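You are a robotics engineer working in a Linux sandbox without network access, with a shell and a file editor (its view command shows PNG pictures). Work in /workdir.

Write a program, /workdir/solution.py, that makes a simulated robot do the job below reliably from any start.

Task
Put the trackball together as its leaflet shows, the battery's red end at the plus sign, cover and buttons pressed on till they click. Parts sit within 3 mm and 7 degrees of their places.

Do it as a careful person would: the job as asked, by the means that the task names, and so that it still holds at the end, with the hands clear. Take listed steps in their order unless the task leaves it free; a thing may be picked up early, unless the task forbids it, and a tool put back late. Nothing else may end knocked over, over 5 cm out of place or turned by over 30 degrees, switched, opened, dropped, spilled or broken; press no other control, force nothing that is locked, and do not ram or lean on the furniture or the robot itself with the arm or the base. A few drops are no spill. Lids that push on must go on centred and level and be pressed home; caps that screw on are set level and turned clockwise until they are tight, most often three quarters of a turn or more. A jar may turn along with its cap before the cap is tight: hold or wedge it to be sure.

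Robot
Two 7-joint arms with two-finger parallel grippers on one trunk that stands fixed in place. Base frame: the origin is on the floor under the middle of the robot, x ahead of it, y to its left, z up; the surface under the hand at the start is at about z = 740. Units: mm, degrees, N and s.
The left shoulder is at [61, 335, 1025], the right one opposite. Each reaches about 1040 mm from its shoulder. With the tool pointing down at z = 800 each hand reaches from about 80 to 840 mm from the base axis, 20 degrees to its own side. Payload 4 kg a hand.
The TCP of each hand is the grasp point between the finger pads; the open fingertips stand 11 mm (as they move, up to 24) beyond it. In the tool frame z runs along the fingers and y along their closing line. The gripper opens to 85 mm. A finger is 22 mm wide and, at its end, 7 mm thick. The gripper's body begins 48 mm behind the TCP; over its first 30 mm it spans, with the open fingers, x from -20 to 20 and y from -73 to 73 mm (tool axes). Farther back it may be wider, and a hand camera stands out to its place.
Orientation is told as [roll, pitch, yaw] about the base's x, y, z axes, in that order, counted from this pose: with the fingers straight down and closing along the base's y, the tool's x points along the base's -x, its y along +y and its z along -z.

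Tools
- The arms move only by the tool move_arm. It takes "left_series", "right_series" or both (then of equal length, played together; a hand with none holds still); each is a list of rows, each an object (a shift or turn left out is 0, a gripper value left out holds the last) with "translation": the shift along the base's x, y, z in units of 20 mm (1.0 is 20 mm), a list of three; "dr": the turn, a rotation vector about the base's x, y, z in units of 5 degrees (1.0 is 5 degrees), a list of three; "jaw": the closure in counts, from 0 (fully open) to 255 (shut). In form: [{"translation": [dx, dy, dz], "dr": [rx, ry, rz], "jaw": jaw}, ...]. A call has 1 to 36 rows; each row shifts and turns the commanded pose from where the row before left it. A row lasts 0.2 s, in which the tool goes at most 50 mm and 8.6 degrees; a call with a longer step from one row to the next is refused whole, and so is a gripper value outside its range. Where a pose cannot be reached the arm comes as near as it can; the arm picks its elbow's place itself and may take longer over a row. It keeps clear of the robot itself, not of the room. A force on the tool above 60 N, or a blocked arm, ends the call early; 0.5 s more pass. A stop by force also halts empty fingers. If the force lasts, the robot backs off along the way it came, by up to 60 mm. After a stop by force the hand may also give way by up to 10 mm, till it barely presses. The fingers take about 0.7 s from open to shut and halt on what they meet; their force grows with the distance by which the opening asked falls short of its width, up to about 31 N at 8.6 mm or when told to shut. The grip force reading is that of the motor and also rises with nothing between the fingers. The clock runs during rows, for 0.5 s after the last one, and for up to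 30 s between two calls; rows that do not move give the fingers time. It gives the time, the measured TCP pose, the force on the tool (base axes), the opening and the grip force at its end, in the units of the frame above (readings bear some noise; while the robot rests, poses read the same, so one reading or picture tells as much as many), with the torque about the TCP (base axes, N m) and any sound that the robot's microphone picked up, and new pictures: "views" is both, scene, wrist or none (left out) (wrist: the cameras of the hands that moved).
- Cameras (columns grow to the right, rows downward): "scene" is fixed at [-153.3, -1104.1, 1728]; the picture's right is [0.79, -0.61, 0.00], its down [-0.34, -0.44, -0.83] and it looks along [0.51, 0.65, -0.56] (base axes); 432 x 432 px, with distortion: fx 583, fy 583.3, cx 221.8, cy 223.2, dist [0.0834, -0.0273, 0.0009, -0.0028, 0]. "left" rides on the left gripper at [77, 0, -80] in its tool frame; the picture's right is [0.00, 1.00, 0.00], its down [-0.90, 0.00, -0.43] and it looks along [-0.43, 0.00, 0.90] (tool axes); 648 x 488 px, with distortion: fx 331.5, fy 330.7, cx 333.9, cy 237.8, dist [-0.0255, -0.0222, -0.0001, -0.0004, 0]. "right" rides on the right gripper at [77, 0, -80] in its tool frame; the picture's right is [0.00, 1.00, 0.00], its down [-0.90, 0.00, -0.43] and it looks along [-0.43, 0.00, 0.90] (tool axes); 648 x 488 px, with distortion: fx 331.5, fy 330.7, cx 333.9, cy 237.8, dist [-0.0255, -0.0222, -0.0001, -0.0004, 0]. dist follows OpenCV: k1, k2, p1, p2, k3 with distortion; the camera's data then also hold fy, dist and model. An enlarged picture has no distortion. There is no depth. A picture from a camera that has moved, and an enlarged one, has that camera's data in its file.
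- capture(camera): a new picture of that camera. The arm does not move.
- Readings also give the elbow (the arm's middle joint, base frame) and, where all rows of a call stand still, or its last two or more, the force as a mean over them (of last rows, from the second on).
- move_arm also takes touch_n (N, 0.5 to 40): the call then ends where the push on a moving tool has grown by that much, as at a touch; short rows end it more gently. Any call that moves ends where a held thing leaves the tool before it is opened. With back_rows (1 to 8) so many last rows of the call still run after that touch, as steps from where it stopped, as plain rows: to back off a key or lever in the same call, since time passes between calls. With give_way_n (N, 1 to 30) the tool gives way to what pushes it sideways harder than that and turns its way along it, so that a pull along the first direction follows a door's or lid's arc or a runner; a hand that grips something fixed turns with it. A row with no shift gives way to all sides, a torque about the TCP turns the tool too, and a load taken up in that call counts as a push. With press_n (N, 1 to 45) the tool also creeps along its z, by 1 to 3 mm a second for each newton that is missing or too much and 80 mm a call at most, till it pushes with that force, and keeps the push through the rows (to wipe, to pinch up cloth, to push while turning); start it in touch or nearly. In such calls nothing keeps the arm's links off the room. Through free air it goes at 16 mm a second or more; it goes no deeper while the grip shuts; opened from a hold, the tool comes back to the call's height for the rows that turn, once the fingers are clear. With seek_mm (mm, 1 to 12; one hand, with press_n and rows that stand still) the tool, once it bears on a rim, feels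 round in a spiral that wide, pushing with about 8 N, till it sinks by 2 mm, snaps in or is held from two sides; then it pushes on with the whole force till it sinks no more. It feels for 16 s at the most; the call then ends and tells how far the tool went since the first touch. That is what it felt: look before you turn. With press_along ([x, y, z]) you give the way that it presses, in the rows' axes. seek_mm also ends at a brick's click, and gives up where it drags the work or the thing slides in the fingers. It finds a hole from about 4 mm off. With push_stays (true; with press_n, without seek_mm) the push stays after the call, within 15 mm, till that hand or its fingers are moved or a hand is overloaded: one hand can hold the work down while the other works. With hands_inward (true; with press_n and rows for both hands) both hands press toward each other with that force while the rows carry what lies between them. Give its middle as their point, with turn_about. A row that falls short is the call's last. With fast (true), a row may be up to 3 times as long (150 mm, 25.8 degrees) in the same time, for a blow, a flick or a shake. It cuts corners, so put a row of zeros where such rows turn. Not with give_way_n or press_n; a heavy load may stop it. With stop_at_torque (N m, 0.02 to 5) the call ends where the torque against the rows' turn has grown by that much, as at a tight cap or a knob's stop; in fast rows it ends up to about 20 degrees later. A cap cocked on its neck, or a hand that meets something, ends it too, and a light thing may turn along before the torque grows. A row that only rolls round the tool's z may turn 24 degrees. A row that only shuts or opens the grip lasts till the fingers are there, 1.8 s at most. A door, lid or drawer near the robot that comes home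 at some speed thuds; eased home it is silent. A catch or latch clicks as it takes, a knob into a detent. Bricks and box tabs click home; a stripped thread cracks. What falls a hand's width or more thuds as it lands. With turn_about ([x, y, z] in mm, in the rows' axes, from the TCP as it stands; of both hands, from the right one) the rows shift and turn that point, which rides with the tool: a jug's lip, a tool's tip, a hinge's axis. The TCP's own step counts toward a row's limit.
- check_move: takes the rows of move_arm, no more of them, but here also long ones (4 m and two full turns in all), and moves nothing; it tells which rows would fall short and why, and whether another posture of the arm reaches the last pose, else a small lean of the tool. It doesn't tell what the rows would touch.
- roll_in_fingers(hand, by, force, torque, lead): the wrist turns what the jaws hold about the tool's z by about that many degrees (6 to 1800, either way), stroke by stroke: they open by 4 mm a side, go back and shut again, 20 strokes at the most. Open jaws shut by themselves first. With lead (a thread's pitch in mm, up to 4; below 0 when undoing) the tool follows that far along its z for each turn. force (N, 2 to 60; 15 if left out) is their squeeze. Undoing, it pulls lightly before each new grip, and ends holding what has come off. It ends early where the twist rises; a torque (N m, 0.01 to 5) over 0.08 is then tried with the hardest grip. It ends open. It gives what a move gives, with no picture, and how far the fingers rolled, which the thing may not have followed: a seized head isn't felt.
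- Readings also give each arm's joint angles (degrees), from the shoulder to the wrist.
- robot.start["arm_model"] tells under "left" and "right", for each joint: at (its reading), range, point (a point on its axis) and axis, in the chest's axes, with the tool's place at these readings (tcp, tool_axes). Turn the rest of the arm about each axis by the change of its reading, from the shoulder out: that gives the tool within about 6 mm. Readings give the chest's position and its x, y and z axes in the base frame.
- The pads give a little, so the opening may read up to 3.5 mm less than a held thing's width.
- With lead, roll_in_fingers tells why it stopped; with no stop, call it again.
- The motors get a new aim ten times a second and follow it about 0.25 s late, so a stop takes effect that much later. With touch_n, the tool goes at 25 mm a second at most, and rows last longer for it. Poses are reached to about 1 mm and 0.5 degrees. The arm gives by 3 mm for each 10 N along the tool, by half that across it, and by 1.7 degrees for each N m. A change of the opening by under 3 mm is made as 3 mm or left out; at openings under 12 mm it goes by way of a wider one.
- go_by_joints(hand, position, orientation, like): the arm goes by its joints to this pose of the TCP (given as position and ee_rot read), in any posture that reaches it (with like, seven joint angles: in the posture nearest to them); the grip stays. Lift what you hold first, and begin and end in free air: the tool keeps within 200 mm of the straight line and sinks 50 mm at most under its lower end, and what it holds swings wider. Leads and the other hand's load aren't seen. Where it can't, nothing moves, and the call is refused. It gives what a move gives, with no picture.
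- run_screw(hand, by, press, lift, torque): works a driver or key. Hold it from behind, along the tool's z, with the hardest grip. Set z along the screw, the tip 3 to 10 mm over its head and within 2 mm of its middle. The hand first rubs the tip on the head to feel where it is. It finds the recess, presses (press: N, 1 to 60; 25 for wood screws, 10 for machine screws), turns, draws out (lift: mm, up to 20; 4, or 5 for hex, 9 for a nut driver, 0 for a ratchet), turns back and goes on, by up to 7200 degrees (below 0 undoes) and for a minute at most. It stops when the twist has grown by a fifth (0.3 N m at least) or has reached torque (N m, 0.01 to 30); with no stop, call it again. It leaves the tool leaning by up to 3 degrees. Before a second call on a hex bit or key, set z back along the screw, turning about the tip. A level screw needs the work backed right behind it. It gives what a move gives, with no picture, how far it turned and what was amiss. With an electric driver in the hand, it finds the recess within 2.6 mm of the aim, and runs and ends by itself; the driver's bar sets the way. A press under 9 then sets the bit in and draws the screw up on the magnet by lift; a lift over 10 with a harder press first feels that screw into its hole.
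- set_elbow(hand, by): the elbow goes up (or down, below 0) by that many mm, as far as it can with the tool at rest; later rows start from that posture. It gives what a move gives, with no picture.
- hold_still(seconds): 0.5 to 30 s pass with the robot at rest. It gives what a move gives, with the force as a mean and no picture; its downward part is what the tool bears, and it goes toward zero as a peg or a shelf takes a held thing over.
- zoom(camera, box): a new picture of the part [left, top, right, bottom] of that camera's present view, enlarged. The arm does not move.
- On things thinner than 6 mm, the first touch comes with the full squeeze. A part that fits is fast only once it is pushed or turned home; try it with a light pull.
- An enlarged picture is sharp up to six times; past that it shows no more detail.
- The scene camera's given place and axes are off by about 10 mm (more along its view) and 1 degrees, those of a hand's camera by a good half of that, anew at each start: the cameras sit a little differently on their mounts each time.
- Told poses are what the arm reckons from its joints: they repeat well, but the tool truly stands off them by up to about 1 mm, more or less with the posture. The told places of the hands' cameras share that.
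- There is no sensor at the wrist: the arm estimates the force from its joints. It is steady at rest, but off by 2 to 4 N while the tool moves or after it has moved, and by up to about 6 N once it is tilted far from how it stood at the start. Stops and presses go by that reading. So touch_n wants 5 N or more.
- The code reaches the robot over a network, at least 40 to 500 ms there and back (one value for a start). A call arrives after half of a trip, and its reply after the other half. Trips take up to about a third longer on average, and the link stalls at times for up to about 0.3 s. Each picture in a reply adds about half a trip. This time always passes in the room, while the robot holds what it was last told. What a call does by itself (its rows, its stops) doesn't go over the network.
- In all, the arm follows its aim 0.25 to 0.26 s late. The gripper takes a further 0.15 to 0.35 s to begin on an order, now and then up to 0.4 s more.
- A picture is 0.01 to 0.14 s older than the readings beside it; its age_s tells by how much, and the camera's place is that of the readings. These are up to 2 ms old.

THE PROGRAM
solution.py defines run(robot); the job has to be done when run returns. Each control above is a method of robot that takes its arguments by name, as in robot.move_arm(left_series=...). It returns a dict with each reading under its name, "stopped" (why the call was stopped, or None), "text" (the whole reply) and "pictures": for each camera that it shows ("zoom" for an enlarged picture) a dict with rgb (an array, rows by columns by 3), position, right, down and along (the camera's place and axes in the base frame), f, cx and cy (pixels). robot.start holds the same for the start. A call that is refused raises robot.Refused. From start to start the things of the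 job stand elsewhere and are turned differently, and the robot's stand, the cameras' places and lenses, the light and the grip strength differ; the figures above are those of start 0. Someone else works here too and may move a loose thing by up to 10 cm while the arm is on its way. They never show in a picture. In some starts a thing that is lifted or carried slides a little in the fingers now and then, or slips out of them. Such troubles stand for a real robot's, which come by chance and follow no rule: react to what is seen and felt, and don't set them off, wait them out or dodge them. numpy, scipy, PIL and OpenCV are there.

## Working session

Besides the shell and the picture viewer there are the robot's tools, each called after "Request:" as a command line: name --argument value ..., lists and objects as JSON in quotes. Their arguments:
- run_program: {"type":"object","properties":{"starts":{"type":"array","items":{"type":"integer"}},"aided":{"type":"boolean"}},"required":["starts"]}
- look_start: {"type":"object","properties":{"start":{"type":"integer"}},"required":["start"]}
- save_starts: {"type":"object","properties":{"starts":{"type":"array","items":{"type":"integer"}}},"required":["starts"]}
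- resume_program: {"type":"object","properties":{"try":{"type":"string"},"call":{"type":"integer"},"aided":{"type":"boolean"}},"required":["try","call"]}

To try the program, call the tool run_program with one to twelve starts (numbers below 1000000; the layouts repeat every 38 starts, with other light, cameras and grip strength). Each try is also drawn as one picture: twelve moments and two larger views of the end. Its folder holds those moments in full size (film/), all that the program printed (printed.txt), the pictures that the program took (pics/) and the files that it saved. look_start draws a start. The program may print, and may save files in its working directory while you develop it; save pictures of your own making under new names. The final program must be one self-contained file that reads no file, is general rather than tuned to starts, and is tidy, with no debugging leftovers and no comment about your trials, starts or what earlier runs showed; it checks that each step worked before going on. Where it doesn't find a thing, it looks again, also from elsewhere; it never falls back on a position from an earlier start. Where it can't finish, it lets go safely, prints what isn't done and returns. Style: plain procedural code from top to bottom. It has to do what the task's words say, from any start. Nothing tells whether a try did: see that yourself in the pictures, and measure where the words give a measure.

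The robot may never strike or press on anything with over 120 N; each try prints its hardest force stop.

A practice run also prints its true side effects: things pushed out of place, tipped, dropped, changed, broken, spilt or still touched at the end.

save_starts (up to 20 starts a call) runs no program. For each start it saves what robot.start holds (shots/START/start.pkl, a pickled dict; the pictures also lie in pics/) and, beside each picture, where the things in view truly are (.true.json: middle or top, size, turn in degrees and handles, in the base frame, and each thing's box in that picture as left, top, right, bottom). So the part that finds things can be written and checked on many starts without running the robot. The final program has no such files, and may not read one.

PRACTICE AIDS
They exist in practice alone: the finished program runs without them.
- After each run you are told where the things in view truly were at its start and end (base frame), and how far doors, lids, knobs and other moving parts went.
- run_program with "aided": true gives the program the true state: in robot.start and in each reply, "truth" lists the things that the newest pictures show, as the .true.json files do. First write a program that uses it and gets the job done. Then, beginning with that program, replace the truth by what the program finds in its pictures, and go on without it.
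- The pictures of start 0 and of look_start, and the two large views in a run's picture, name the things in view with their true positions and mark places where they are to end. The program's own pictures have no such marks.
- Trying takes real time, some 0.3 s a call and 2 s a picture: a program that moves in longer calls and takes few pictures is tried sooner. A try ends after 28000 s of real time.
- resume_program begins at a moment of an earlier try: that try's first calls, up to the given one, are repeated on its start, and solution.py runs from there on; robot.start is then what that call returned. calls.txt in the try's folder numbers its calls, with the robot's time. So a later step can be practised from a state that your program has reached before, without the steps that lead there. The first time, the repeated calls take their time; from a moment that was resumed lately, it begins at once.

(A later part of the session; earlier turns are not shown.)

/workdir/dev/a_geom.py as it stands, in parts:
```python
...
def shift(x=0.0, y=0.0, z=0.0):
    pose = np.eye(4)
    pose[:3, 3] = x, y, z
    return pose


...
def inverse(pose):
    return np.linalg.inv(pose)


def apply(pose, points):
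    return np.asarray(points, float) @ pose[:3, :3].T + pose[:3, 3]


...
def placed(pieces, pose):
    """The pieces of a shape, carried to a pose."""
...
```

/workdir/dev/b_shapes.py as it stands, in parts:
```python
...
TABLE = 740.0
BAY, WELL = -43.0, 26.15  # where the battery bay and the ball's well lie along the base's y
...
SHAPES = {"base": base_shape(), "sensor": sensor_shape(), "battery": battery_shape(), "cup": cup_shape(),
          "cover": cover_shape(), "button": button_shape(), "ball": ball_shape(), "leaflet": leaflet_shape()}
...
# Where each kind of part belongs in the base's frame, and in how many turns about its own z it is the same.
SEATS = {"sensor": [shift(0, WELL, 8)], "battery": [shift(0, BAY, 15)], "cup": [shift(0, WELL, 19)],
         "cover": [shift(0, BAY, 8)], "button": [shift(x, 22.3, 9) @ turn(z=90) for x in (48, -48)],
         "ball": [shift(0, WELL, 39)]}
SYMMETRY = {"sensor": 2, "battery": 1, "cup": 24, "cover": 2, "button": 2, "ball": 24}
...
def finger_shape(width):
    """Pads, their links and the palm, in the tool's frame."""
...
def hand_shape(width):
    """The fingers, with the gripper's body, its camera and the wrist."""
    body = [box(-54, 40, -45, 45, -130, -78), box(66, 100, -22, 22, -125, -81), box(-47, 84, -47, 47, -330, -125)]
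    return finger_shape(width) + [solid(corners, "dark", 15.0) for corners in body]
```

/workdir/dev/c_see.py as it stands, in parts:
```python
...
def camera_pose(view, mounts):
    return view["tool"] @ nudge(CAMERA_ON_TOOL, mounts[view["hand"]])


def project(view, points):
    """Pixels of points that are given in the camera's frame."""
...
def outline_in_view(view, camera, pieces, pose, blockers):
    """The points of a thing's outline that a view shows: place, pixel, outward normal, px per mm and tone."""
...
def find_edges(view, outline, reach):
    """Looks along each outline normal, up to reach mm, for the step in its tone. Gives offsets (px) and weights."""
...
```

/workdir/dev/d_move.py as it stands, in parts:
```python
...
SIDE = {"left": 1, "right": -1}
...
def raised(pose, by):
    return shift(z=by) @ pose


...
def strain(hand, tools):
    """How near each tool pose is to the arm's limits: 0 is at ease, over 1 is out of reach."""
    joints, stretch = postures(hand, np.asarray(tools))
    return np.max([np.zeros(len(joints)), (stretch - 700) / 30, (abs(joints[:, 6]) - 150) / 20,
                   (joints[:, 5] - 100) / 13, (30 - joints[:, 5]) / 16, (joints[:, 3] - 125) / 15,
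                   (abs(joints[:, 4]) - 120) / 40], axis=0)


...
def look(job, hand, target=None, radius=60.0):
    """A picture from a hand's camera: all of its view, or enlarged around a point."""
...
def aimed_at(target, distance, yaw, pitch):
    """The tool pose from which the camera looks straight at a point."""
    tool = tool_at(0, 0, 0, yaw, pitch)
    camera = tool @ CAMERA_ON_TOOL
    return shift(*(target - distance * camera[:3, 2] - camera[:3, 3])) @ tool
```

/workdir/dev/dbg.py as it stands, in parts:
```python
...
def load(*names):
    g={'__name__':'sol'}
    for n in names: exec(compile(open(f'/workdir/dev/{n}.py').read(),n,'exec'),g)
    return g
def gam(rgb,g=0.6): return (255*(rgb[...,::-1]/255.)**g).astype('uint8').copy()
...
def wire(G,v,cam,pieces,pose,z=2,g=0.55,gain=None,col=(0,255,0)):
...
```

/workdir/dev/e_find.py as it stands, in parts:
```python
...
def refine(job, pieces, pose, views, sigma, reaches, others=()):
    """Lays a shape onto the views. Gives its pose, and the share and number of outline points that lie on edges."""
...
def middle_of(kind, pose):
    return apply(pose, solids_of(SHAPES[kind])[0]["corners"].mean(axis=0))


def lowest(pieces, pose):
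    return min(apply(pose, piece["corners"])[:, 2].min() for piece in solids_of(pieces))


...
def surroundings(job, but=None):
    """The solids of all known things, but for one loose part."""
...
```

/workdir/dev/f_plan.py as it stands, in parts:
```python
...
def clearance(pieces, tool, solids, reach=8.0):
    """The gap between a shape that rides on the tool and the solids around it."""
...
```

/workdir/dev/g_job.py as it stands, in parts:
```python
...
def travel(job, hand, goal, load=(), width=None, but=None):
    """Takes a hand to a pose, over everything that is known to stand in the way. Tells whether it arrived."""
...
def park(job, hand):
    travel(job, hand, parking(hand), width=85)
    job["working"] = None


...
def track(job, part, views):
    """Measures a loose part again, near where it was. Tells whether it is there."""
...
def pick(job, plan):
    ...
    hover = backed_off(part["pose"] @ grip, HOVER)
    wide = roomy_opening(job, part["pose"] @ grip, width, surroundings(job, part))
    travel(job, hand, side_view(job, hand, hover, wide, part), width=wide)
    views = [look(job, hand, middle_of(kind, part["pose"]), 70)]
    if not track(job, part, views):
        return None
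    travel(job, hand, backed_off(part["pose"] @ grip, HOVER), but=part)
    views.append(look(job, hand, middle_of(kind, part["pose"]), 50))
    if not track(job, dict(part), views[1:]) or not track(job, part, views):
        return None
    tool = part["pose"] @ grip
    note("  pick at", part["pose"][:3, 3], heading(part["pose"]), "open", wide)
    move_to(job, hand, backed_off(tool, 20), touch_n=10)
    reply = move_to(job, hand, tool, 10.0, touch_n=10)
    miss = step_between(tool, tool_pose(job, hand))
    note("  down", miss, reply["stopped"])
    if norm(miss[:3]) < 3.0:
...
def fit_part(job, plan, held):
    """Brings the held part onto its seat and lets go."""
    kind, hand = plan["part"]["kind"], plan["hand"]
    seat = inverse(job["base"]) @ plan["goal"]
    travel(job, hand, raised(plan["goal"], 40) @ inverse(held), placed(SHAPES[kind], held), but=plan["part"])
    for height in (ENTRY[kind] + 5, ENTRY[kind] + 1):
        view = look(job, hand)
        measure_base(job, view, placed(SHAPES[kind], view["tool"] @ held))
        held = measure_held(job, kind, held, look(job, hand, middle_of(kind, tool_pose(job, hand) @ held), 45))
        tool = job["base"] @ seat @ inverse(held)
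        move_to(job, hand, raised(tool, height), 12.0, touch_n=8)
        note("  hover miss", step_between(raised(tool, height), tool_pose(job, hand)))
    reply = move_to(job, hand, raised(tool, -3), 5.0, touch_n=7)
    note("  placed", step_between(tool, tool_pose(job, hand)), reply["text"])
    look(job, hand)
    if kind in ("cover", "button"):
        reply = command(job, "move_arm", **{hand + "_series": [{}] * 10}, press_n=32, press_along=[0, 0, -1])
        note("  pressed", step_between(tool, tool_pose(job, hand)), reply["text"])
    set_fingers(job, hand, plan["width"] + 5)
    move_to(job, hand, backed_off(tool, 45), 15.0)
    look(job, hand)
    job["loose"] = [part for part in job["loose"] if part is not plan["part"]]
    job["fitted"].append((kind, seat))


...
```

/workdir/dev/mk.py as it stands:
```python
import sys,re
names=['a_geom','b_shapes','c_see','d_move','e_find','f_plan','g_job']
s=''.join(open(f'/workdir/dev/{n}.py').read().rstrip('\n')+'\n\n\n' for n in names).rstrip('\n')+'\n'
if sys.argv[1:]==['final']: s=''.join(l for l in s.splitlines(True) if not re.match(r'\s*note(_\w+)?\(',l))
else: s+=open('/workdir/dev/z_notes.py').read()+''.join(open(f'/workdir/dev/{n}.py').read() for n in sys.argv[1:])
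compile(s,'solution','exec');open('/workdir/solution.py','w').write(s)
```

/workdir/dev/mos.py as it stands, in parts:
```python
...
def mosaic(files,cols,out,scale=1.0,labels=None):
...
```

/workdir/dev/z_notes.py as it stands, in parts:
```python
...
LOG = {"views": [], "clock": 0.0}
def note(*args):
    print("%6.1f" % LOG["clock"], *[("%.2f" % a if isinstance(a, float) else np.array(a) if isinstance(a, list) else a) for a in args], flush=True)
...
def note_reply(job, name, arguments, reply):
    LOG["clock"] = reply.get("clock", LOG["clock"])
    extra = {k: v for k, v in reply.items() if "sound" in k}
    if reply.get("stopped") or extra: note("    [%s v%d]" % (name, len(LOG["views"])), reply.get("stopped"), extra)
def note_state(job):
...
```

```bash
cd /workdir && ls runs/011_start2 && grep -v "^[a-z_ ]*:" runs/011_start2/printed.txt | cut -c1-200 | head -150; cat dev/mos.py
```

```text
calls.txt
film
film.png
pics
printed.txt
solution.py
views.pkl
  26.2   candidate base [623.67   0.33 740.  ] 0.66 727 0.89
  37.2 calibrate right [-1.48  2.49  2.88  0.21 -0.77  0.31  1.17  0.05  0.62] [0.77 0.81 0.98 1.   0.99 0.95 0.89]
  56.0 calibrate left [-0.25  5.33 -6.02 -0.1   0.19 -0.7   0.29  1.06  0.76] [0.98 1.   0.98 1.   0.96 0.93 0.92]
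  56.0   candidate sensor [574.11 114.24 738.19] 0.81 592 0.65
  56.0   candidate battery [646.6  125.38 749.4 ] 0.85 391 0.75
  56.0   candidate battery [646.61 125.38 749.41] 0.85 392 0.47
  56.0   candidate battery [646.15 126.02 749.86] 0.85 386 0.42
  56.0   candidate cup [534.34 206.08 739.56] 0.85 284 0.74
  56.0   candidate cover [ 527.85 -131.8   736.91] 0.95 475 0.87
  56.0   candidate cover [ 333.62 -460.33  738.8 ] 0.55 46 0.69
  56.0   candidate button [ 613.47 -156.07  744.71] 0.80 322 0.88
  56.0   candidate button [ 613.8  -111.01  744.57] 0.88 379 0.84
  56.0   candidate button [ 535.92 -475.62  750.24] 0.54 59 0.53
  56.0   candidate button [ 551.64 -472.94  740.11] 0.51 44 0.51
  56.0   candidate ball [ 681.15 -199.61  760.9 ] 0.94 141 0.76
  56.0 base [624.51   0.99 740.  ] -83.82 leaflet [738.  32.] v14
  56.0    sensor [574.14 114.25 739.7 ] 58.32 up [-0.  0.  1.]
  56.0    battery [646.61 125.37 747.  ] -66.52 up [-0.  0.  1.]
  56.0    cup [534.42 206.   740.  ] 0.01 up [-0.  0.  1.]
  56.0    cover [ 528.42 -131.48  740.  ] 97.42 up [-0.  0.  1.]
  56.0    button [ 614.02 -111.04  744.57] -0.60 up [-0.  0.  1.]
  56.0    button [ 613.72 -155.43  744.69] -0.65 up [-0. -0.  1.]
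  56.0    ball [ 681.15 -199.61  761.95] 0.00 up [0. 0. 1.]
  56.0 PLAN sensor left 24 [-121.68   10.     -0.  ] [96.18 10.    0.  ] 2.04
  64.3   track sensor 1 [ 0.35  0.42 -0.59 -0.02  0.38  0.45] 0.96 131
  66.1   track sensor 1 [ 0.27  0.02 -0.54  0.09 -0.17 -0.03] 0.00 0
  91.1   candidate base [624.4    0.94 740.  ] 0.93 1028 0.88
  91.1   candidate sensor [574.28 114.12 738.09] 0.88 641 0.65
  91.1   candidate battery [646.44 125.3  749.67] 0.86 394 0.76
  91.1   candidate battery [646.45 125.31 749.66] 0.86 395 0.48
  91.1   candidate battery [646.22 125.64 749.82] 0.86 391 0.43
  91.1   candidate cup [534.37 206.02 739.8 ] 0.87 291 0.74
  91.1   candidate cover [ 527.64 -131.74  737.01] 0.96 482 0.88
  91.1   candidate cover [ 333.38 -460.21  738.61] 0.58 50 0.70
  91.1   candidate button [ 613.23 -156.1   744.73] 0.79 315 0.88
  91.1   candidate button [ 613.52 -112.16  744.66] 0.91 384 0.84
  91.1   candidate button [ 535.7  -475.29  750.26] 0.54 59 0.54
  91.1   candidate button [ 551.27 -472.73  740.02] 0.53 46 0.49
  91.1   candidate ball [ 680.9  -199.33  761.22] 0.95 140 0.76
  91.1 base [624.4    0.94 740.  ] -83.85 leaflet [738.  40.] v22
  91.1    sensor [574.3  114.13 739.7 ] 58.38 up [-0.  0.  1.]
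  91.1    battery [646.44 125.29 747.  ] -66.35 up [-0. -0.  1.]
  91.1    cup [534.42 205.94 740.  ] 0.02 up [-0.  0.  1.]
  91.1    cover [ 528.35 -131.44  740.  ] 97.41 up [-0.  0.  1.]
  91.1    button [ 613.77 -111.02  744.62] -0.39 up [-0. -0.  1.]
  91.1    button [ 613.57 -155.35  744.71] -0.36 up [-0. -0.  1.]
  91.1    ball [ 680.9  -199.33  761.95] 0.00 up [0. 0. 1.]
  91.1 PLAN sensor left 24 [-121.62   10.     -0.  ] [96.15  9.99  0.01] 2.04
 109.3   track sensor 1 [ 0.12  0.54 -0.36  0.03  0.45  0.41] 1.00 136
 111.0   track sensor 1 [ 0.41  0.09 -0.32  0.16 -0.1  -0.12] 0.00 0
 135.8   candidate base [624.37   1.21 740.  ] 0.85 936 0.88
 135.8   candidate sensor [574.13 114.42 737.48] 0.79 578 0.65
 135.8   candidate battery [646.44 125.65 749.29] 0.84 383 0.76
 135.8   candidate battery [646.42 125.64 749.32] 0.85 384 0.48
 135.8   candidate battery [645.51 126.8  750.3 ] 0.79 355 0.43
 135.8   candidate cup [534.55 206.47 739.09] 0.81 273 0.66
 135.8   candidate cover [ 527.56 -131.31  736.62] 0.92 469 0.88
 135.8   candidate cover [ 333.45 -459.75  739.06] 0.54 46 0.70
 135.8   candidate button [ 613.35 -156.11  745.07] 0.79 321 0.87
 135.8   candidate button [ 613.48 -110.3   744.9 ] 0.86 375 0.84
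 135.8   candidate button [ 535.75 -475.15  750.12] 0.54 59 0.53
 135.8   candidate button [ 551.73 -477.52  762.02] 0.52 65 0.50
 135.8   candidate ball [ 680.77 -199.3   761.53] 0.94 145 0.75
 135.8 base [624.38   1.2  740.  ] -83.64 leaflet [738.  42.] v30
 135.8    sensor [574.17 114.42 739.7 ] 58.74 up [-0.  0.  1.]
 135.8    battery [646.45 125.63 747.  ] -66.23 up [-0. -0.  1.]
 135.8    cup [534.51 206.38 740.  ] 0.03 up [0. 0. 1.]
 135.8    cover [ 528.48 -131.67  740.  ] 97.45 up [0. 0. 1.]
 135.8    button [ 613.88 -110.94  744.88] -0.39 up [-0.  0.  1.]
 135.8    button [ 613.63 -155.3   745.05] -0.60 up [-0. -0.  1.]
 135.8    ball [ 680.77 -199.3   761.95] 0.00 up [0. 0. 1.]
 135.8 PLAN sensor left 24 [-121.26   10.     -0.  ] [96.36  9.99  0.01] 2.04
 154.2   track sensor 1 [ 0.4   0.57 -0.6   0.07  0.51 -0.01] 0.99 135
 155.9   track sensor 1 [ 0.    0.09 -0.69  0.37  0.22 -0.22] 0.00 0
 182.3   candidate base [624.41   1.05 740.  ] 0.91 1003 0.88
 182.3   candidate sensor [574.33 114.31 737.43] 0.87 632 0.65
 182.3   candidate battery [646.49 125.58 749.22] 0.85 394 0.77
 182.3   candidate battery [646.51 125.54 749.24] 0.86 396 0.48
 182.3   candidate battery [645.51 126.76 750.29] 0.79 362 0.43
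 182.3   candidate cup [534.61 206.38 738.93] 0.84 281 0.64
 182.3   candidate cover [ 527.87 -131.38  736.56] 0.95 482 0.88
 182.3   candidate cover [ 333.18 -460.46  738.77] 0.60 50 0.70
 182.3   candidate button [ 613.34 -156.1   745.02] 0.81 327 0.88
 182.3   candidate button [ 613.74 -112.06  744.51] 0.88 369 0.85
 182.3   candidate button [ 535.77 -475.87  750.28] 0.53 58 0.52
 182.3   candidate button [ 551.42 -473.05  740.09] 0.51 44 0.50
 182.3   candidate ball [ 681.04 -199.46  761.17] 0.96 144 0.76
 182.3 base [624.41   1.05 740.  ] -83.71 leaflet [738.  42.] v38
 182.3    sensor [574.35 114.32 739.7 ] 58.82 up [-0.  0.  1.]
 182.3    battery [646.5  125.57 747.  ] -66.46 up [-0.  0.  1.]
 182.3    cup [534.61 206.3  740.  ] 0.02 up [-0.  0.  1.]
 182.3    cover [ 528.42 -131.57  740.  ] 97.49 up [0. 0. 1.]
 182.3    button [ 613.93 -111.07  744.48] -0.22 up [-0. -0.  1.]
 182.3    button [ 613.64 -155.4   745.01] -0.51 up [-0. -0.  1.]
 182.3    ball [ 681.04 -199.46  761.95] 0.00 up [0. 0. 1.]
 182.3 PLAN battery left 14 [-66.46   0.     0.  ] [-83.71  -0.01  -0.01] 0.35
 202.3   track battery 1 [-0.2   0.52  2.79  1.57  0.66 -1.53] 0.99 86
 204.1   track battery 1 [ 0.58  0.05 -0.17  1.19  0.48  0.1 ] 0.98 43
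 204.1   track battery 2 [0.28 0.24 0.45 1.63 0.67 0.35] 0.86 161
 204.1   pick at [646.56 126.25 750.66] -67.44 open 28
 207.6   down [ 0.43  0.27  0.16 -0.1  -0.06 -0.16] None
 209.2   closed 14.00
 212.8   base [-0.44  0.64 -0.03 -0.01  0.01 -0.02] 0.97 114
 212.8   held [ 0.16  0.39  0.1   0.01  1.65 -0.03] [72 51]
 214.6   hover miss [ 0.67 -0.03  0.66  0.44  0.13  0.08]
 214.6   base [ 0.27 -0.03 -0.13 -0.02  0.02  0.06] 0.98 119
 214.6   held [-0.02  0.02 -0.    0.   -0.07 -0.05] [72 48]
 216.0   hover miss [ 0.08  0.04  0.37 -0.19 -0.44  0.06]
 217.8     [move_arm v44] stopped in row 5 (left hand): the force on the tool changed by as much as was asked; the commanded pose now lies on the row's line, as far along as the tool got {}
 217.8   placed [ 0.18  0.44  2.27 -0.15  0.16  0.04] clock: 217.8
left joints allow a turn about the tool's z of: [340.0, -70.0]
stopped in row 5 (left hand): the force on the tool changed by as much as was asked; the commanded pose now lies on the row's line, as far along as the tool got
 220.8 PLAN cup left 52 [-149.98    0.     -0.  ] [-83.66  -0.     0.  ] 0.00
 224.3   track cup 1 [ 0.14  0.23 -1.08  0.3   0.01  0.  ] 0.90 76
 226.1   track cup 1 [ 0.4   0.07 -0.72  1.48  1.08  0.  ] 0.80 47
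 226.1   track cup 2 [-0.1  -0.23 -1.49 -0.8   0.67 -0.  ] 0.85 142
 226.1   pick at [535.07 206.54 740.  ] 0.03 open 66
 229.6   down [-0.11 -0.22  0.04 -0.04 -0.01  0.24] None
 231.5   closed 51.80
 236.0   base [-0.38 -0.29  0.17 -0.    0.   -0.02] 0.76 133
 236.0   held [-1.09  0.24 -0.35  0.18 -3.49  0.01] [80 26]
 238.2   hover miss [-0.3   0.36  0.55 -0.1   0.43  0.16]
 238.2   base [ 0.04  0.07  0.23 -0.02 -0.    0.02] 0.78 108
 238.2   held [ 1.57  0.12  0.62 -0.1   3.81 -0.  ] [80 55]
 239.7   hover miss [-0.18 -0.51  0.42  0.01  0.01  0.  ]
 241.0   placed [ 0.82 -0.11  1.82  0.12 -0.08  0.  ] clock: 241.0
left joints allow a turn about the tool's z of: [320.0, -60.0]
 244.4 PLAN cover left 38 [97.49 -0.    0.  ] [-83.66  -0.     0.  ] 0.47
 250.7   track cover 1 [-0.3   1.15 -3.56  0.63  0.8   0.14] 1.00 92
 252.4   track cover 1 [-0.33 -1.21 -1.71 -0.84 -0.06  0.06] 0.85 23
 252.4   track cover 2 [-0.56  0.51 -3.66  3.77  0.51  0.29] 0.93 170
 252.4   pick at [ 528.39 -131.68  740.  ] 97.57 open 52
 255.8   down [ 0.17  0.5  -0.19 -0.24  0.07  0.11] None
 257.8   closed 38.20
 264.7   base [ 0.42  0.25  0.16  0.01  0.02 -0.1 ] 0.67 103
 264.7   held [-0.33  0.72  1.31  0.07 -1.3  -0.75] [87 78]
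 266.6   hover miss [-0.15 -0.5  -0.88  0.03 -0.37  0.02]
 266.6   base [ 0.89  0.16  0.18  0.02  0.   -0.05] 0.70 90
 266.6   held [-0.28  0.04  0.49 -0.34 -0.9  -0.03] [83 74]
 267.9   hover miss [-0.15  0.35  0.03  0.31 -0.    0.18]
 269.7     [move_arm v60] stopped in row 5 (left hand): the force on the tool changed by as much as was asked; the commanded pose now lies on the row's line, as far along as the tool got {}
 269.7   placed [-0.15  0.55  3.03 -0.09 -0.04 -0.02] clock: 269.7
left joints allow a turn about the tool's z of: [330.0, -70.0]
stopped in row 5 (left hand): the force on the tool changed by as much as was asked; the commanded pose now lies on the row's line, as far along as the tool got
 272.6   pressed [-0.44  0.61  1.49 -0.52 -0.29  0.19] clock: 272.6
left joints allow a turn about the tool's z of: [340.0, -70.0]
 276.0 PLAN button right 52 [89.49  0.    0.  ] [-83.82  -0.     0.  ] 0.06
 292.0   track button 1 [ 0.04 -0.61 -2.03 -2.14 -0.2   0.22] 1.00 76
 293.7   track button 1 [ 0.58  0.42  1.3   0.28 -0.5  -0.27] 1.00 47
 293.7   track button 2 [ 0.28  2.67  1.12  8.01 -0.03  0.05] 0.96 155
import sys,cv2,numpy as np
def mosaic(files,cols,out,scale=1.0,labels=None):
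    ims=[cv2.imread(f) if isinstance(f,str) else f for f in files]
    ims=[cv2.resize(i,None,fx=scale,fy=scale,interpolation=cv2.INTER_AREA if scale<1 else cv2.INTER_CUBIC) for i in ims]
    h=max(i.shape[0] for i in ims);w=max(i.shape[1] for i in ims)
    rows=(len(ims)+cols-1)//cols
    M=np.zeros((rows*h,cols*w,3),np.uint8)
    for k,i in enumerate(ims):
        if i.ndim==2: i=cv2.cvtColor(i,cv2.COLOR_GRAY2BGR)
        i=i.copy()
        if labels: cv2.putText(i,str(labels[k]),(4,16),0,0.55,(255,255,0),1,cv2.LINE_AA)
        M[k//cols*h:k//cols*h+i.shape[0],k%cols*w:k%cols*w+i.shape[1]]=i
    cv2.imwrite(out,M)
if __name__=='__main__':
    mosaic(sys.argv[4:],int(sys.argv[2]),sys.argv[1],float(sys.argv[3]),[f[-22:] for f in sys.argv[4:]])
```

```bash
cd /workdir && cat shots/2/pics/000_left.true.json 2>/dev/null | head -60 || ls shots/2 shots/2/pics; ls runs; tail -5 runs/011_start2/calls.txt
```

```text
{"time_s": 0.0, "things": [{"name": "trackball base", "centre": [625.0, 0.0, 754.0], "size": [128.0, 136.0, 29.0], "yaw": -84.0, "tilt": 0, "foot_top_z": [740.0, 769.0], "box": [96, 203, 231, 312]}, {"name": "sensor board", "centre": [575.0, 114.0, 745.0], "size": [44.0, 24.0, 10.0], "yaw": -121.0, "tilt": 0, "foot_top_z": [740.0, 750.0], "box": [237, 203, 281, 239]}, {"name": "blue battery", "centre": [647.0, 125.0, 751.0], "size": [50.0, 14.0, 14.0], "yaw": -68.0, "tilt": 0, "foot_top_z": [744.0, 758.0], "box": [251, 269, 293, 293]}, {"name": "bearing cup", "centre": [536.0, 205.0, 748.0], "size": [52.0, 52.0, 16.0], "yaw": 121.0, "tilt": 0, "foot_top_z": [740.0, 756.0], "box": [316, 164, 367, 216]}, {"name": "trackball ball", "centre": [681.0, -199.0, 762.0], "size": [44.0, 44.0, 44.0], "yaw": 100.0, "tilt": 74, "foot_top_z": [734.0, 790.0], "box": [-4, 286, 39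, 323]}, {"name": "palm cover", "centre": [529.0, -132.0, 752.0], "size": [78.0, 38.0, 24.0], "yaw": -83.0, "tilt": 0, "foot_top_z": [740.0, 764.0], "box": [-13, 161, 71, 208]}, {"name": "click button", "centre": [614.0, -111.0, 758.0], "size": [20.0, 52.0, 22.0], "yaw": -90.0, "tilt": 0, "foot_top_z": [747.0, 769.0], "box": [46, 237, 80, 281]}, {"name": "click button", "centre": [614.0, -155.0, 758.0], "size": [20.0, 52.0, 22.0], "yaw": -90.0, "tilt": 0, "foot_top_z": [747.0, 769.0], "box": [12, 237, 45, 280]}, {"name": "wax tin", "centre": [551.0, 305.0, 758.0], "size": [48.0, 48.0, 36.0], "yaw": -90.0, "tilt": 0, "foot_top_z": [740.0, 776.0], "box": [410, 182, 465, 235]}, {"name": "oil bottle", "centre": [551.0, 378.0, 778.0], "size": [26.0, 26.0, 76.0], "yaw": -90.0, "tilt": 0, "foot_top_z": [740.0, 816.0], "box": [485, 192, 541, 238]}, {"name": "card cradle", "centre": [647.0, 125.0, 744.0], "size": [40.0, 32.0, 8.0], "yaw": -68.0, "tilt": 0, "foot_top_z": [740.0, 748.0], "box": [251, 261, 293, 295]}, {"name": "green damper box", "centre": [546.0, -335.0, 758.0], "size": [55.0, 45.0, 36.0], "yaw": -93.0, "tilt": 0, "foot_top_z": [740.0, 776.0]}, {"name": "red spring box", "centre": [451.0, -335.0, 758.0], "size": [55.0, 45.0, 36.0], "yaw": -85.0, "tilt": 0, "foot_top_z": [740.0, 776.0]}, {"name": "polish bottle", "centre": [551.0, 445.0, 793.0], "size": [36.0, 36.0, 106.0], "yaw": -90.0, "tilt": 0, "foot_top_z": [740.0, 846.0], "box": [539, 189, 636, 255]}, {"name": "button holder", "centre": [614.0, -133.0, 747.0], "size": [85.0, 50.0, 15.0], "yaw": -90.0, "tilt": 0, "foot_top_z": [740.0, 755.0], "box": [18, 231, 97, 270]}, {"name": "yellow switch box", "centre": [356.0, -335.0, 758.0], "size": [55.0, 45.0, 36.0], "yaw": -98.0, "tilt": 0, "foot_top_z": [740.0, 776.0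]}]}002_start1
004_start1
005_start1
006_start10
007_start39
008_start39
009_start0
009_start13
010_start10
010_start17
010_start19
010_start2
010_start22
010_start23
010_start25
010_start29
010_start5
010_start6
010_start7
010_start9
011_start2
244 466.8 s move_arm
245 466.9 s capture
246 469.1 s move_arm
247 469.2 s capture
248 477.5 s move_arm
```

```bash
cd /workdir/dev && cat >> dbg.py <<'EOF'
def loadviews(run):
    out=[];p=glob.glob(f'/workdir/runs/{run}*/views.pkl')[0]
    with open(p,'rb') as f:
        while True:
            try: v=pickle.load(f)
            except EOFError: break
            v['rgb']=cv2.imdecode(v['rgb'],1);out.append(v)
    return out
ALL=['a_geom','b_shapes','c_see','d_move','e_find','f_plan','g_job']
def loadall():
    G=load(*ALL);G['note']=lambda *a:print(*a);return G
EOF
cat > v1.py <<'EOF'
from dbg import *
G=loadall();V=loadviews('011')
print(len(V))
ims=[];lab=[]
for k in [14,15,38,39,40,41,42,43,44,45,46,47]:
    v=V[k];cam=G['camera_pose'](v,v['mounts'])
    im=wire(G,v,cam,G['finger_shape'](round(v['width'])),v['tool'],z=1)
    ims.append(im);lab.append(f"{k} w{v['width']}")
mosaic(ims,3,'/tmp/a.png',0.8,lab)
EOF
python3 v1.py; grep -v "^[a-z_ ]*:" ../runs/011_start2/printed.txt | cut -c1-200 | sed -n 150,220p | grep -v candidate
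```

```text
102
 293.7   track button 2 [ 0.28  2.67  1.12  8.01 -0.03  0.05] 0.96 155
 293.7   pick at [ 613.93 -152.47  744.09] -0.22 open 66
 297.1   down [-0.31  0.39  0.37  0.24 -0.11  0.14] None
 299.3   closed 51.80
 307.2   base [-0.15 -1.37  0.21  0.03  0.02 -0.22] 0.80 212
 307.2   held [ 1.25  0.67 -0.28 -0.13  8.19  0.18] [89 70]
 309.4   hover miss [-1.03 -0.51  0.12 -0.09 -0.04  0.11]
 309.4   base [-0.04 -0.64  0.49 -0.01  0.03 -0.23] 0.71 165
 309.4   held [-0.02  0.17  0.07  0.02  0.34 -0.1 ] [88 67]
 310.9   hover miss [ 0.41  0.32 -0.08 -0.21  0.12 -0.07]
 312.2   placed [ 0.51 -0.38  1.02  0.36 -0.52 -0.17] clock: 312.2
right joints allow a turn about the tool's z of: [260.0, -130.0]
 315.1   pressed [ 0.77 -0.25  0.1   0.21 -0.52 -0.12] clock: 315.1
right joints allow a turn about the tool's z of: [260.0, -130.0]
 319.0 PLAN button right 52 [89.78  0.    0.  ] [95.73 -0.    0.  ] 0.08
 325.6   track button 1 [-0.69 -0.37 -1.68 -0.32  1.09 -0.81] 1.00 76
 327.2   track button 1 [-0.03  0.48  1.4   0.77 -0.22  0.18] 1.00 48
 327.2   track button 2 [-0.01  2.63  1.18  8.05 -0.16  0.21] 0.88 143
 327.2   pick at [ 613.57 -108.54  743.97] -1.08 open 66
 330.7   down [-0.18 -0.05 -0.63 -0.17  0.03  0.1 ] None
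 332.3   closed 51.80
 336.3   base [-0.24  0.24 -0.03 -0.03  0.    0.45] 0.80 268
 336.3   held [ 0.88  0.57 -0.11 -0.24  8.16  0.63] [89 83]
 338.5   hover miss [-0.52 -0.07  0.63 -0.02 -0.23 -0.2 ]
 338.5   base [-0.41  0.27  0.41  0.02  0.02  0.21] 0.66 180
 338.5   held [ 0.07  0.04 -0.03 -0.03  0.33  0.01] [89 69]
 339.9   hover miss [-0.35 -0.52 -0.7   0.07  0.33  0.12]
 341.4     [move_arm v76] stopped in row 3 (right hand): the force on the tool changed by as much as was asked; the commanded pose now lies on the row's line, as far along as the tool got {}
 341.4   placed [ 0.25  0.18  1.3   0.14 -0.26  0.23] clock: 341.4
right joints allow a turn about the tool's z of: [80.0, -310.0]
stopped in row 3 (right hand): the force on the tool changed by as much as was asked; the commanded pose now lies on the row's line, as far along as the tool got
 344.3   pressed [ 0.76  0.25 -0.08  0.13 -0.4   0.22] clock: 344.3
right joints allow a turn about the tool's z of: [80.0, -310.0]
 348.1 PLAN ball right 44 [90. -0.  0.] [-83.61  -0.     0.  ] 0.78
 351.5   track ball 1 [-0.41 -0.12  0.96  0.    0.    0.  ] 1.00 44
 353.2   track ball 1 [0. 0. 0. 0. 0. 0.] 0.00 0
 379.8 base [625.02   0.79 740.01] -83.90 leaflet [738.  44.] v86
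 379.8    sensor [574.2  114.35 739.7 ] 58.63 up [-0.  0.  1.]
 379.8    ball [ 680.85 -199.28  761.95] 0.00 up [0. 0. 1.]
 379.8 PLAN ball right 44 [90. -0.  0.] [126.1    0.01   0.01] 0.78
 396.1   track ball 1 [-0.13 -0.4   0.78  0.    0.    0.  ] 0.98 43
 397.8   track ball 1 [0. 0. 0. 0. 0. 0.] 0.00 0
 424.1 base [625.1    0.76 740.02] -83.94 leaflet [738.  34.] v94
 424.1    sensor [574.47 114.13 739.7 ] 58.62 up [-0.  0.  1.]
 424.1    ball [ 680.92 -199.06  761.95] 0.00 up [0. 0. 1.]
 424.1 PLAN ball right 44 [90. -0.  0.] [126.06  -0.     0.01] 0.78
 440.9   track ball 1 [-0.15 -0.44  0.92  0.    0.    0.  ] 1.00 43
 442.8   track ball 1 [0. 0. 0. 0. 0. 0.] 0.00 0
 469.1 base [624.96   0.66 740.01] -83.89 leaflet [738.  40.] v102
 469.1    sensor [574.14 114.26 739.7 ] 58.79 up [-0.  0.  1.]
 469.1    ball [ 680.74 -199.3   761.95] 0.00 up [0. 0. 1.]
 477.5 END ['battery' 'cup' 'cover' 'button' 'button']
```

View /tmp/a.png

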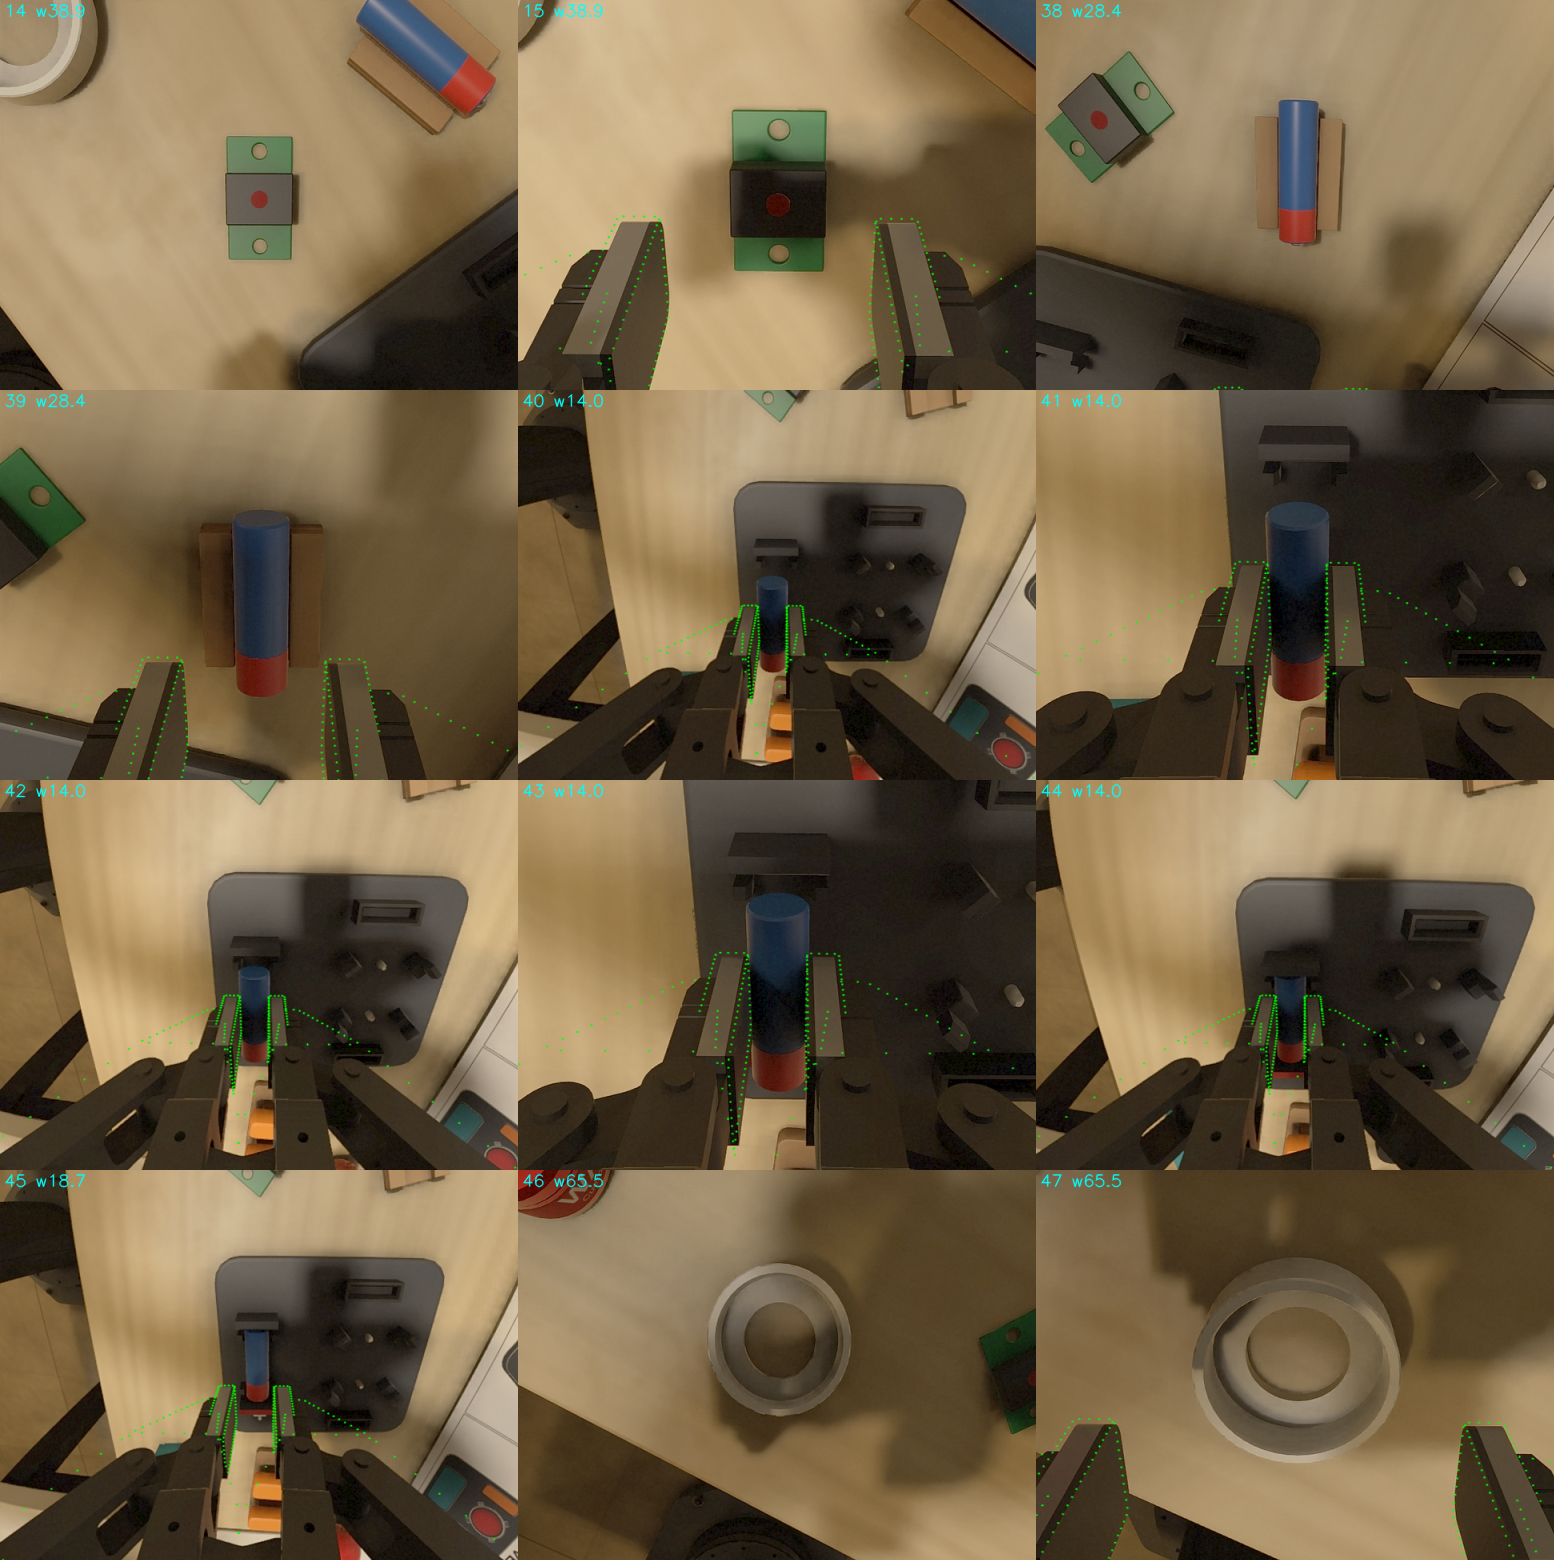

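```bash
cd /workdir/dev && cat > v2.py <<'EOF'
from dbg import *
G=loadall();V=loadviews('011')
globals().update({k:G[k] for k in G if not k.startswith('__')})
for k,kind in [(15,'sensor'),(79,'ball'),(39,'battery')]:
    v=V[k];job=dict(v);cam=camera_pose(v,v['mounts'])
    part=[p for p in job['loose'] if p['kind']==kind][0]
    others=surroundings(job,part)
    f=placed(finger_shape(round(v['width'])),v['tool'])
    for name,bl in [('none',[]),('fingers',f),('others',others)]:
        o=outline_in_view(v,cam,SHAPES[kind],part['pose'],bl);off,w=find_edges(v,o,3)
        print(k,name,len(w),(w>0.2).sum())
    print(refine(job,SHAPES[kind],part['pose'],[v],[4,4,2,3,3,6],[7,5,3],others)[1:])
    print(project(v,apply(inverse(cam),part['pose'][:3,3])), v['rgb'].shape)
    for i,p in enumerate(f):
        print(i,len(outline_in_view(v,cam,SHAPES[kind],part['pose'],[p])['points']),end='; ')
EOF
python3 v2.py
```

```text
15 none 140 140
15 fingers 140 140
15 others 140 140
(np.float64(0.9785714285714285), np.int64(137))
[325.17 240.13] (488, 648, 3)
0 140; 1 140; 2 140; 3 140; 4 140; 5 140; 79 none 41 41
79 fingers 41 41
79 others 41 41
(np.float64(1.0), np.int64(40))
[323.9  245.25] (488, 648, 3)
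0 41; 1 41; 2 41; 3 41; 4 41; 5 41; 39 none 100 94
39 fingers 100 94
39 others 100 94
(np.float64(0.94), np.int64(94))
[324.39 272.84] (488, 648, 3)
0 100; 1 100; 2 100; 3 100; 4 100; 5 100; 
```

```bash
cd /workdir/dev && cat > v1.py <<'EOF'
from dbg import *
import sys
G=loadall();V=loadviews(sys.argv[1])
ks=eval(sys.argv[2]);cols=int(sys.argv[3]);sc=float(sys.argv[4])
mosaic([gam(V[k]['rgb']) for k in ks],cols,'/tmp/a.png',sc,[f"{k} w{V[k]['width']} t{V[k]['clock']}" for k in ks])
EOF
python3 v1.py 011 "[49,51,52,53,54,55,57,59,60,61,62,63]" 3 0.8
```

```text
(no output)
```

View /tmp/a.png

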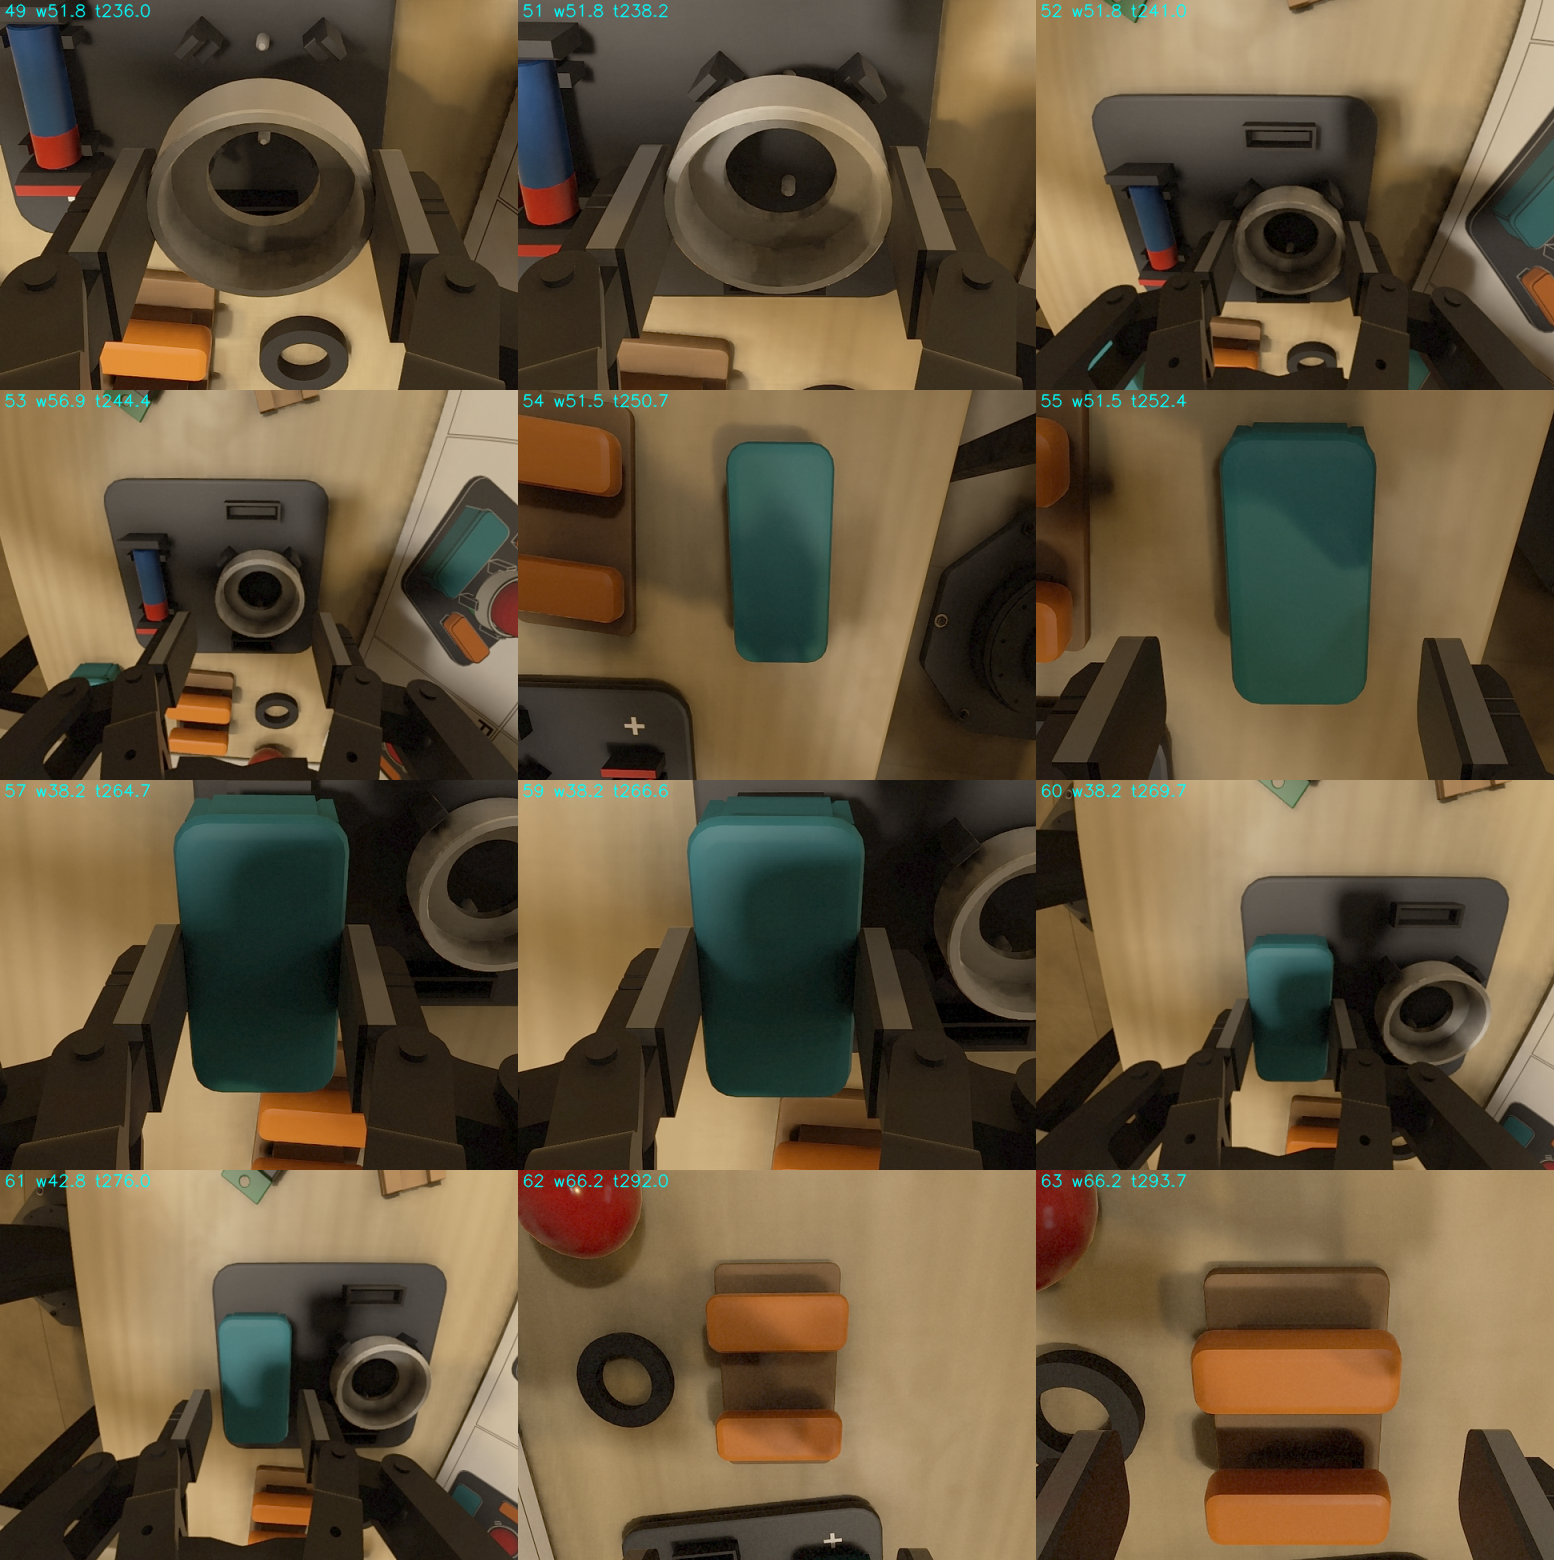

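```bash
cd /workdir/dev && python3 - <<'EOF'
import re
s=open('g_job.py').read()
s=s.replace("if not track(job, dict(part), views[1:]) or not track(job, part, views):","if not track(job, part, views[1:]) or not track(job, part, views):")
s=s.replace(', reply["text"])',', reply.get("heard"))')
open('g_job.py','w').write(s)
s=open('z_notes.py').read()
s=s.replace('if "sound" in k}','if k in ("heard", "sound", "sounds") and v}\n    if "heard" in reply["text"] and not extra: extra = [k for k in reply]')
s=s.replace('''reply.get("stopped"), extra)''','''(reply.get("stopped") or "")[:90], extra)''')
open('z_notes.py','w').write(s)
s=open('b_shapes.py').read()
s=s.replace('shift(0, BAY, 15)]','shift(0, BAY, 17)]').replace('shift(0, WELL, 19)]','shift(0, WELL, 21)]').replace('shift(0, BAY, 8)]','shift(0, BAY, 11)]').replace('shift(x, 22.3, 9)','shift(x, 22.3, 12)').replace('shift(0, WELL, 39)','shift(0, WELL, 41)')
open('b_shapes.py','w').write(s)
EOF
cat > x_scan.py <<'EOF'


_survey = survey
def scan(job, hand, target, radius, dist=170):
    side = SIDE[hand]
    az = math.degrees(math.atan2(target[1] - 330 * side, target[0] - 60))
    for yaw in (0, 45, 90, 135, 180, 225, -45):
        for pitch in (-25, 0, 22):
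            tool = aimed_at(target, dist, az + side * yaw, pitch)
            if strain(hand, [tool])[0] < 0.9 and clearance(hand_shape(85), tool, surroundings(job), 20) > 12 and lowest(hand_shape(85), tool) > TABLE + 45:
                if travel(job, hand, tool, width=85):
                    look(job, hand, target, radius)
def survey(job, thorough=False):
    ok = _survey(job)
    if "scanned" not in job:
        job["scanned"] = 1
        for part in sorted(job["loose"], key=lambda p: p["pose"][1, 3]):
            a = len(LOG["views"])
            scan(job, "left" if part["pose"][1, 3] > 0 else "right", middle_of(part["kind"], part["pose"]), 45)
            note("SCAN", part["kind"], a, len(LOG["views"]))
        a = len(LOG["views"])
        scan(job, "left", raised(job["base"], 14)[:3, 3], 90, 190)
        note("SCAN", "base", a, len(LOG["views"]))
    return ok
def note_end(job):
    a = len(LOG["views"])
    scan(job, "left", raised(job["base"], 20)[:3, 3], 90, 200)
    note("SCAN", "all", a, len(LOG["views"]))
    park(job, "left")
EOF
python3 mk.py x_scan
```

```text
(no output)
```

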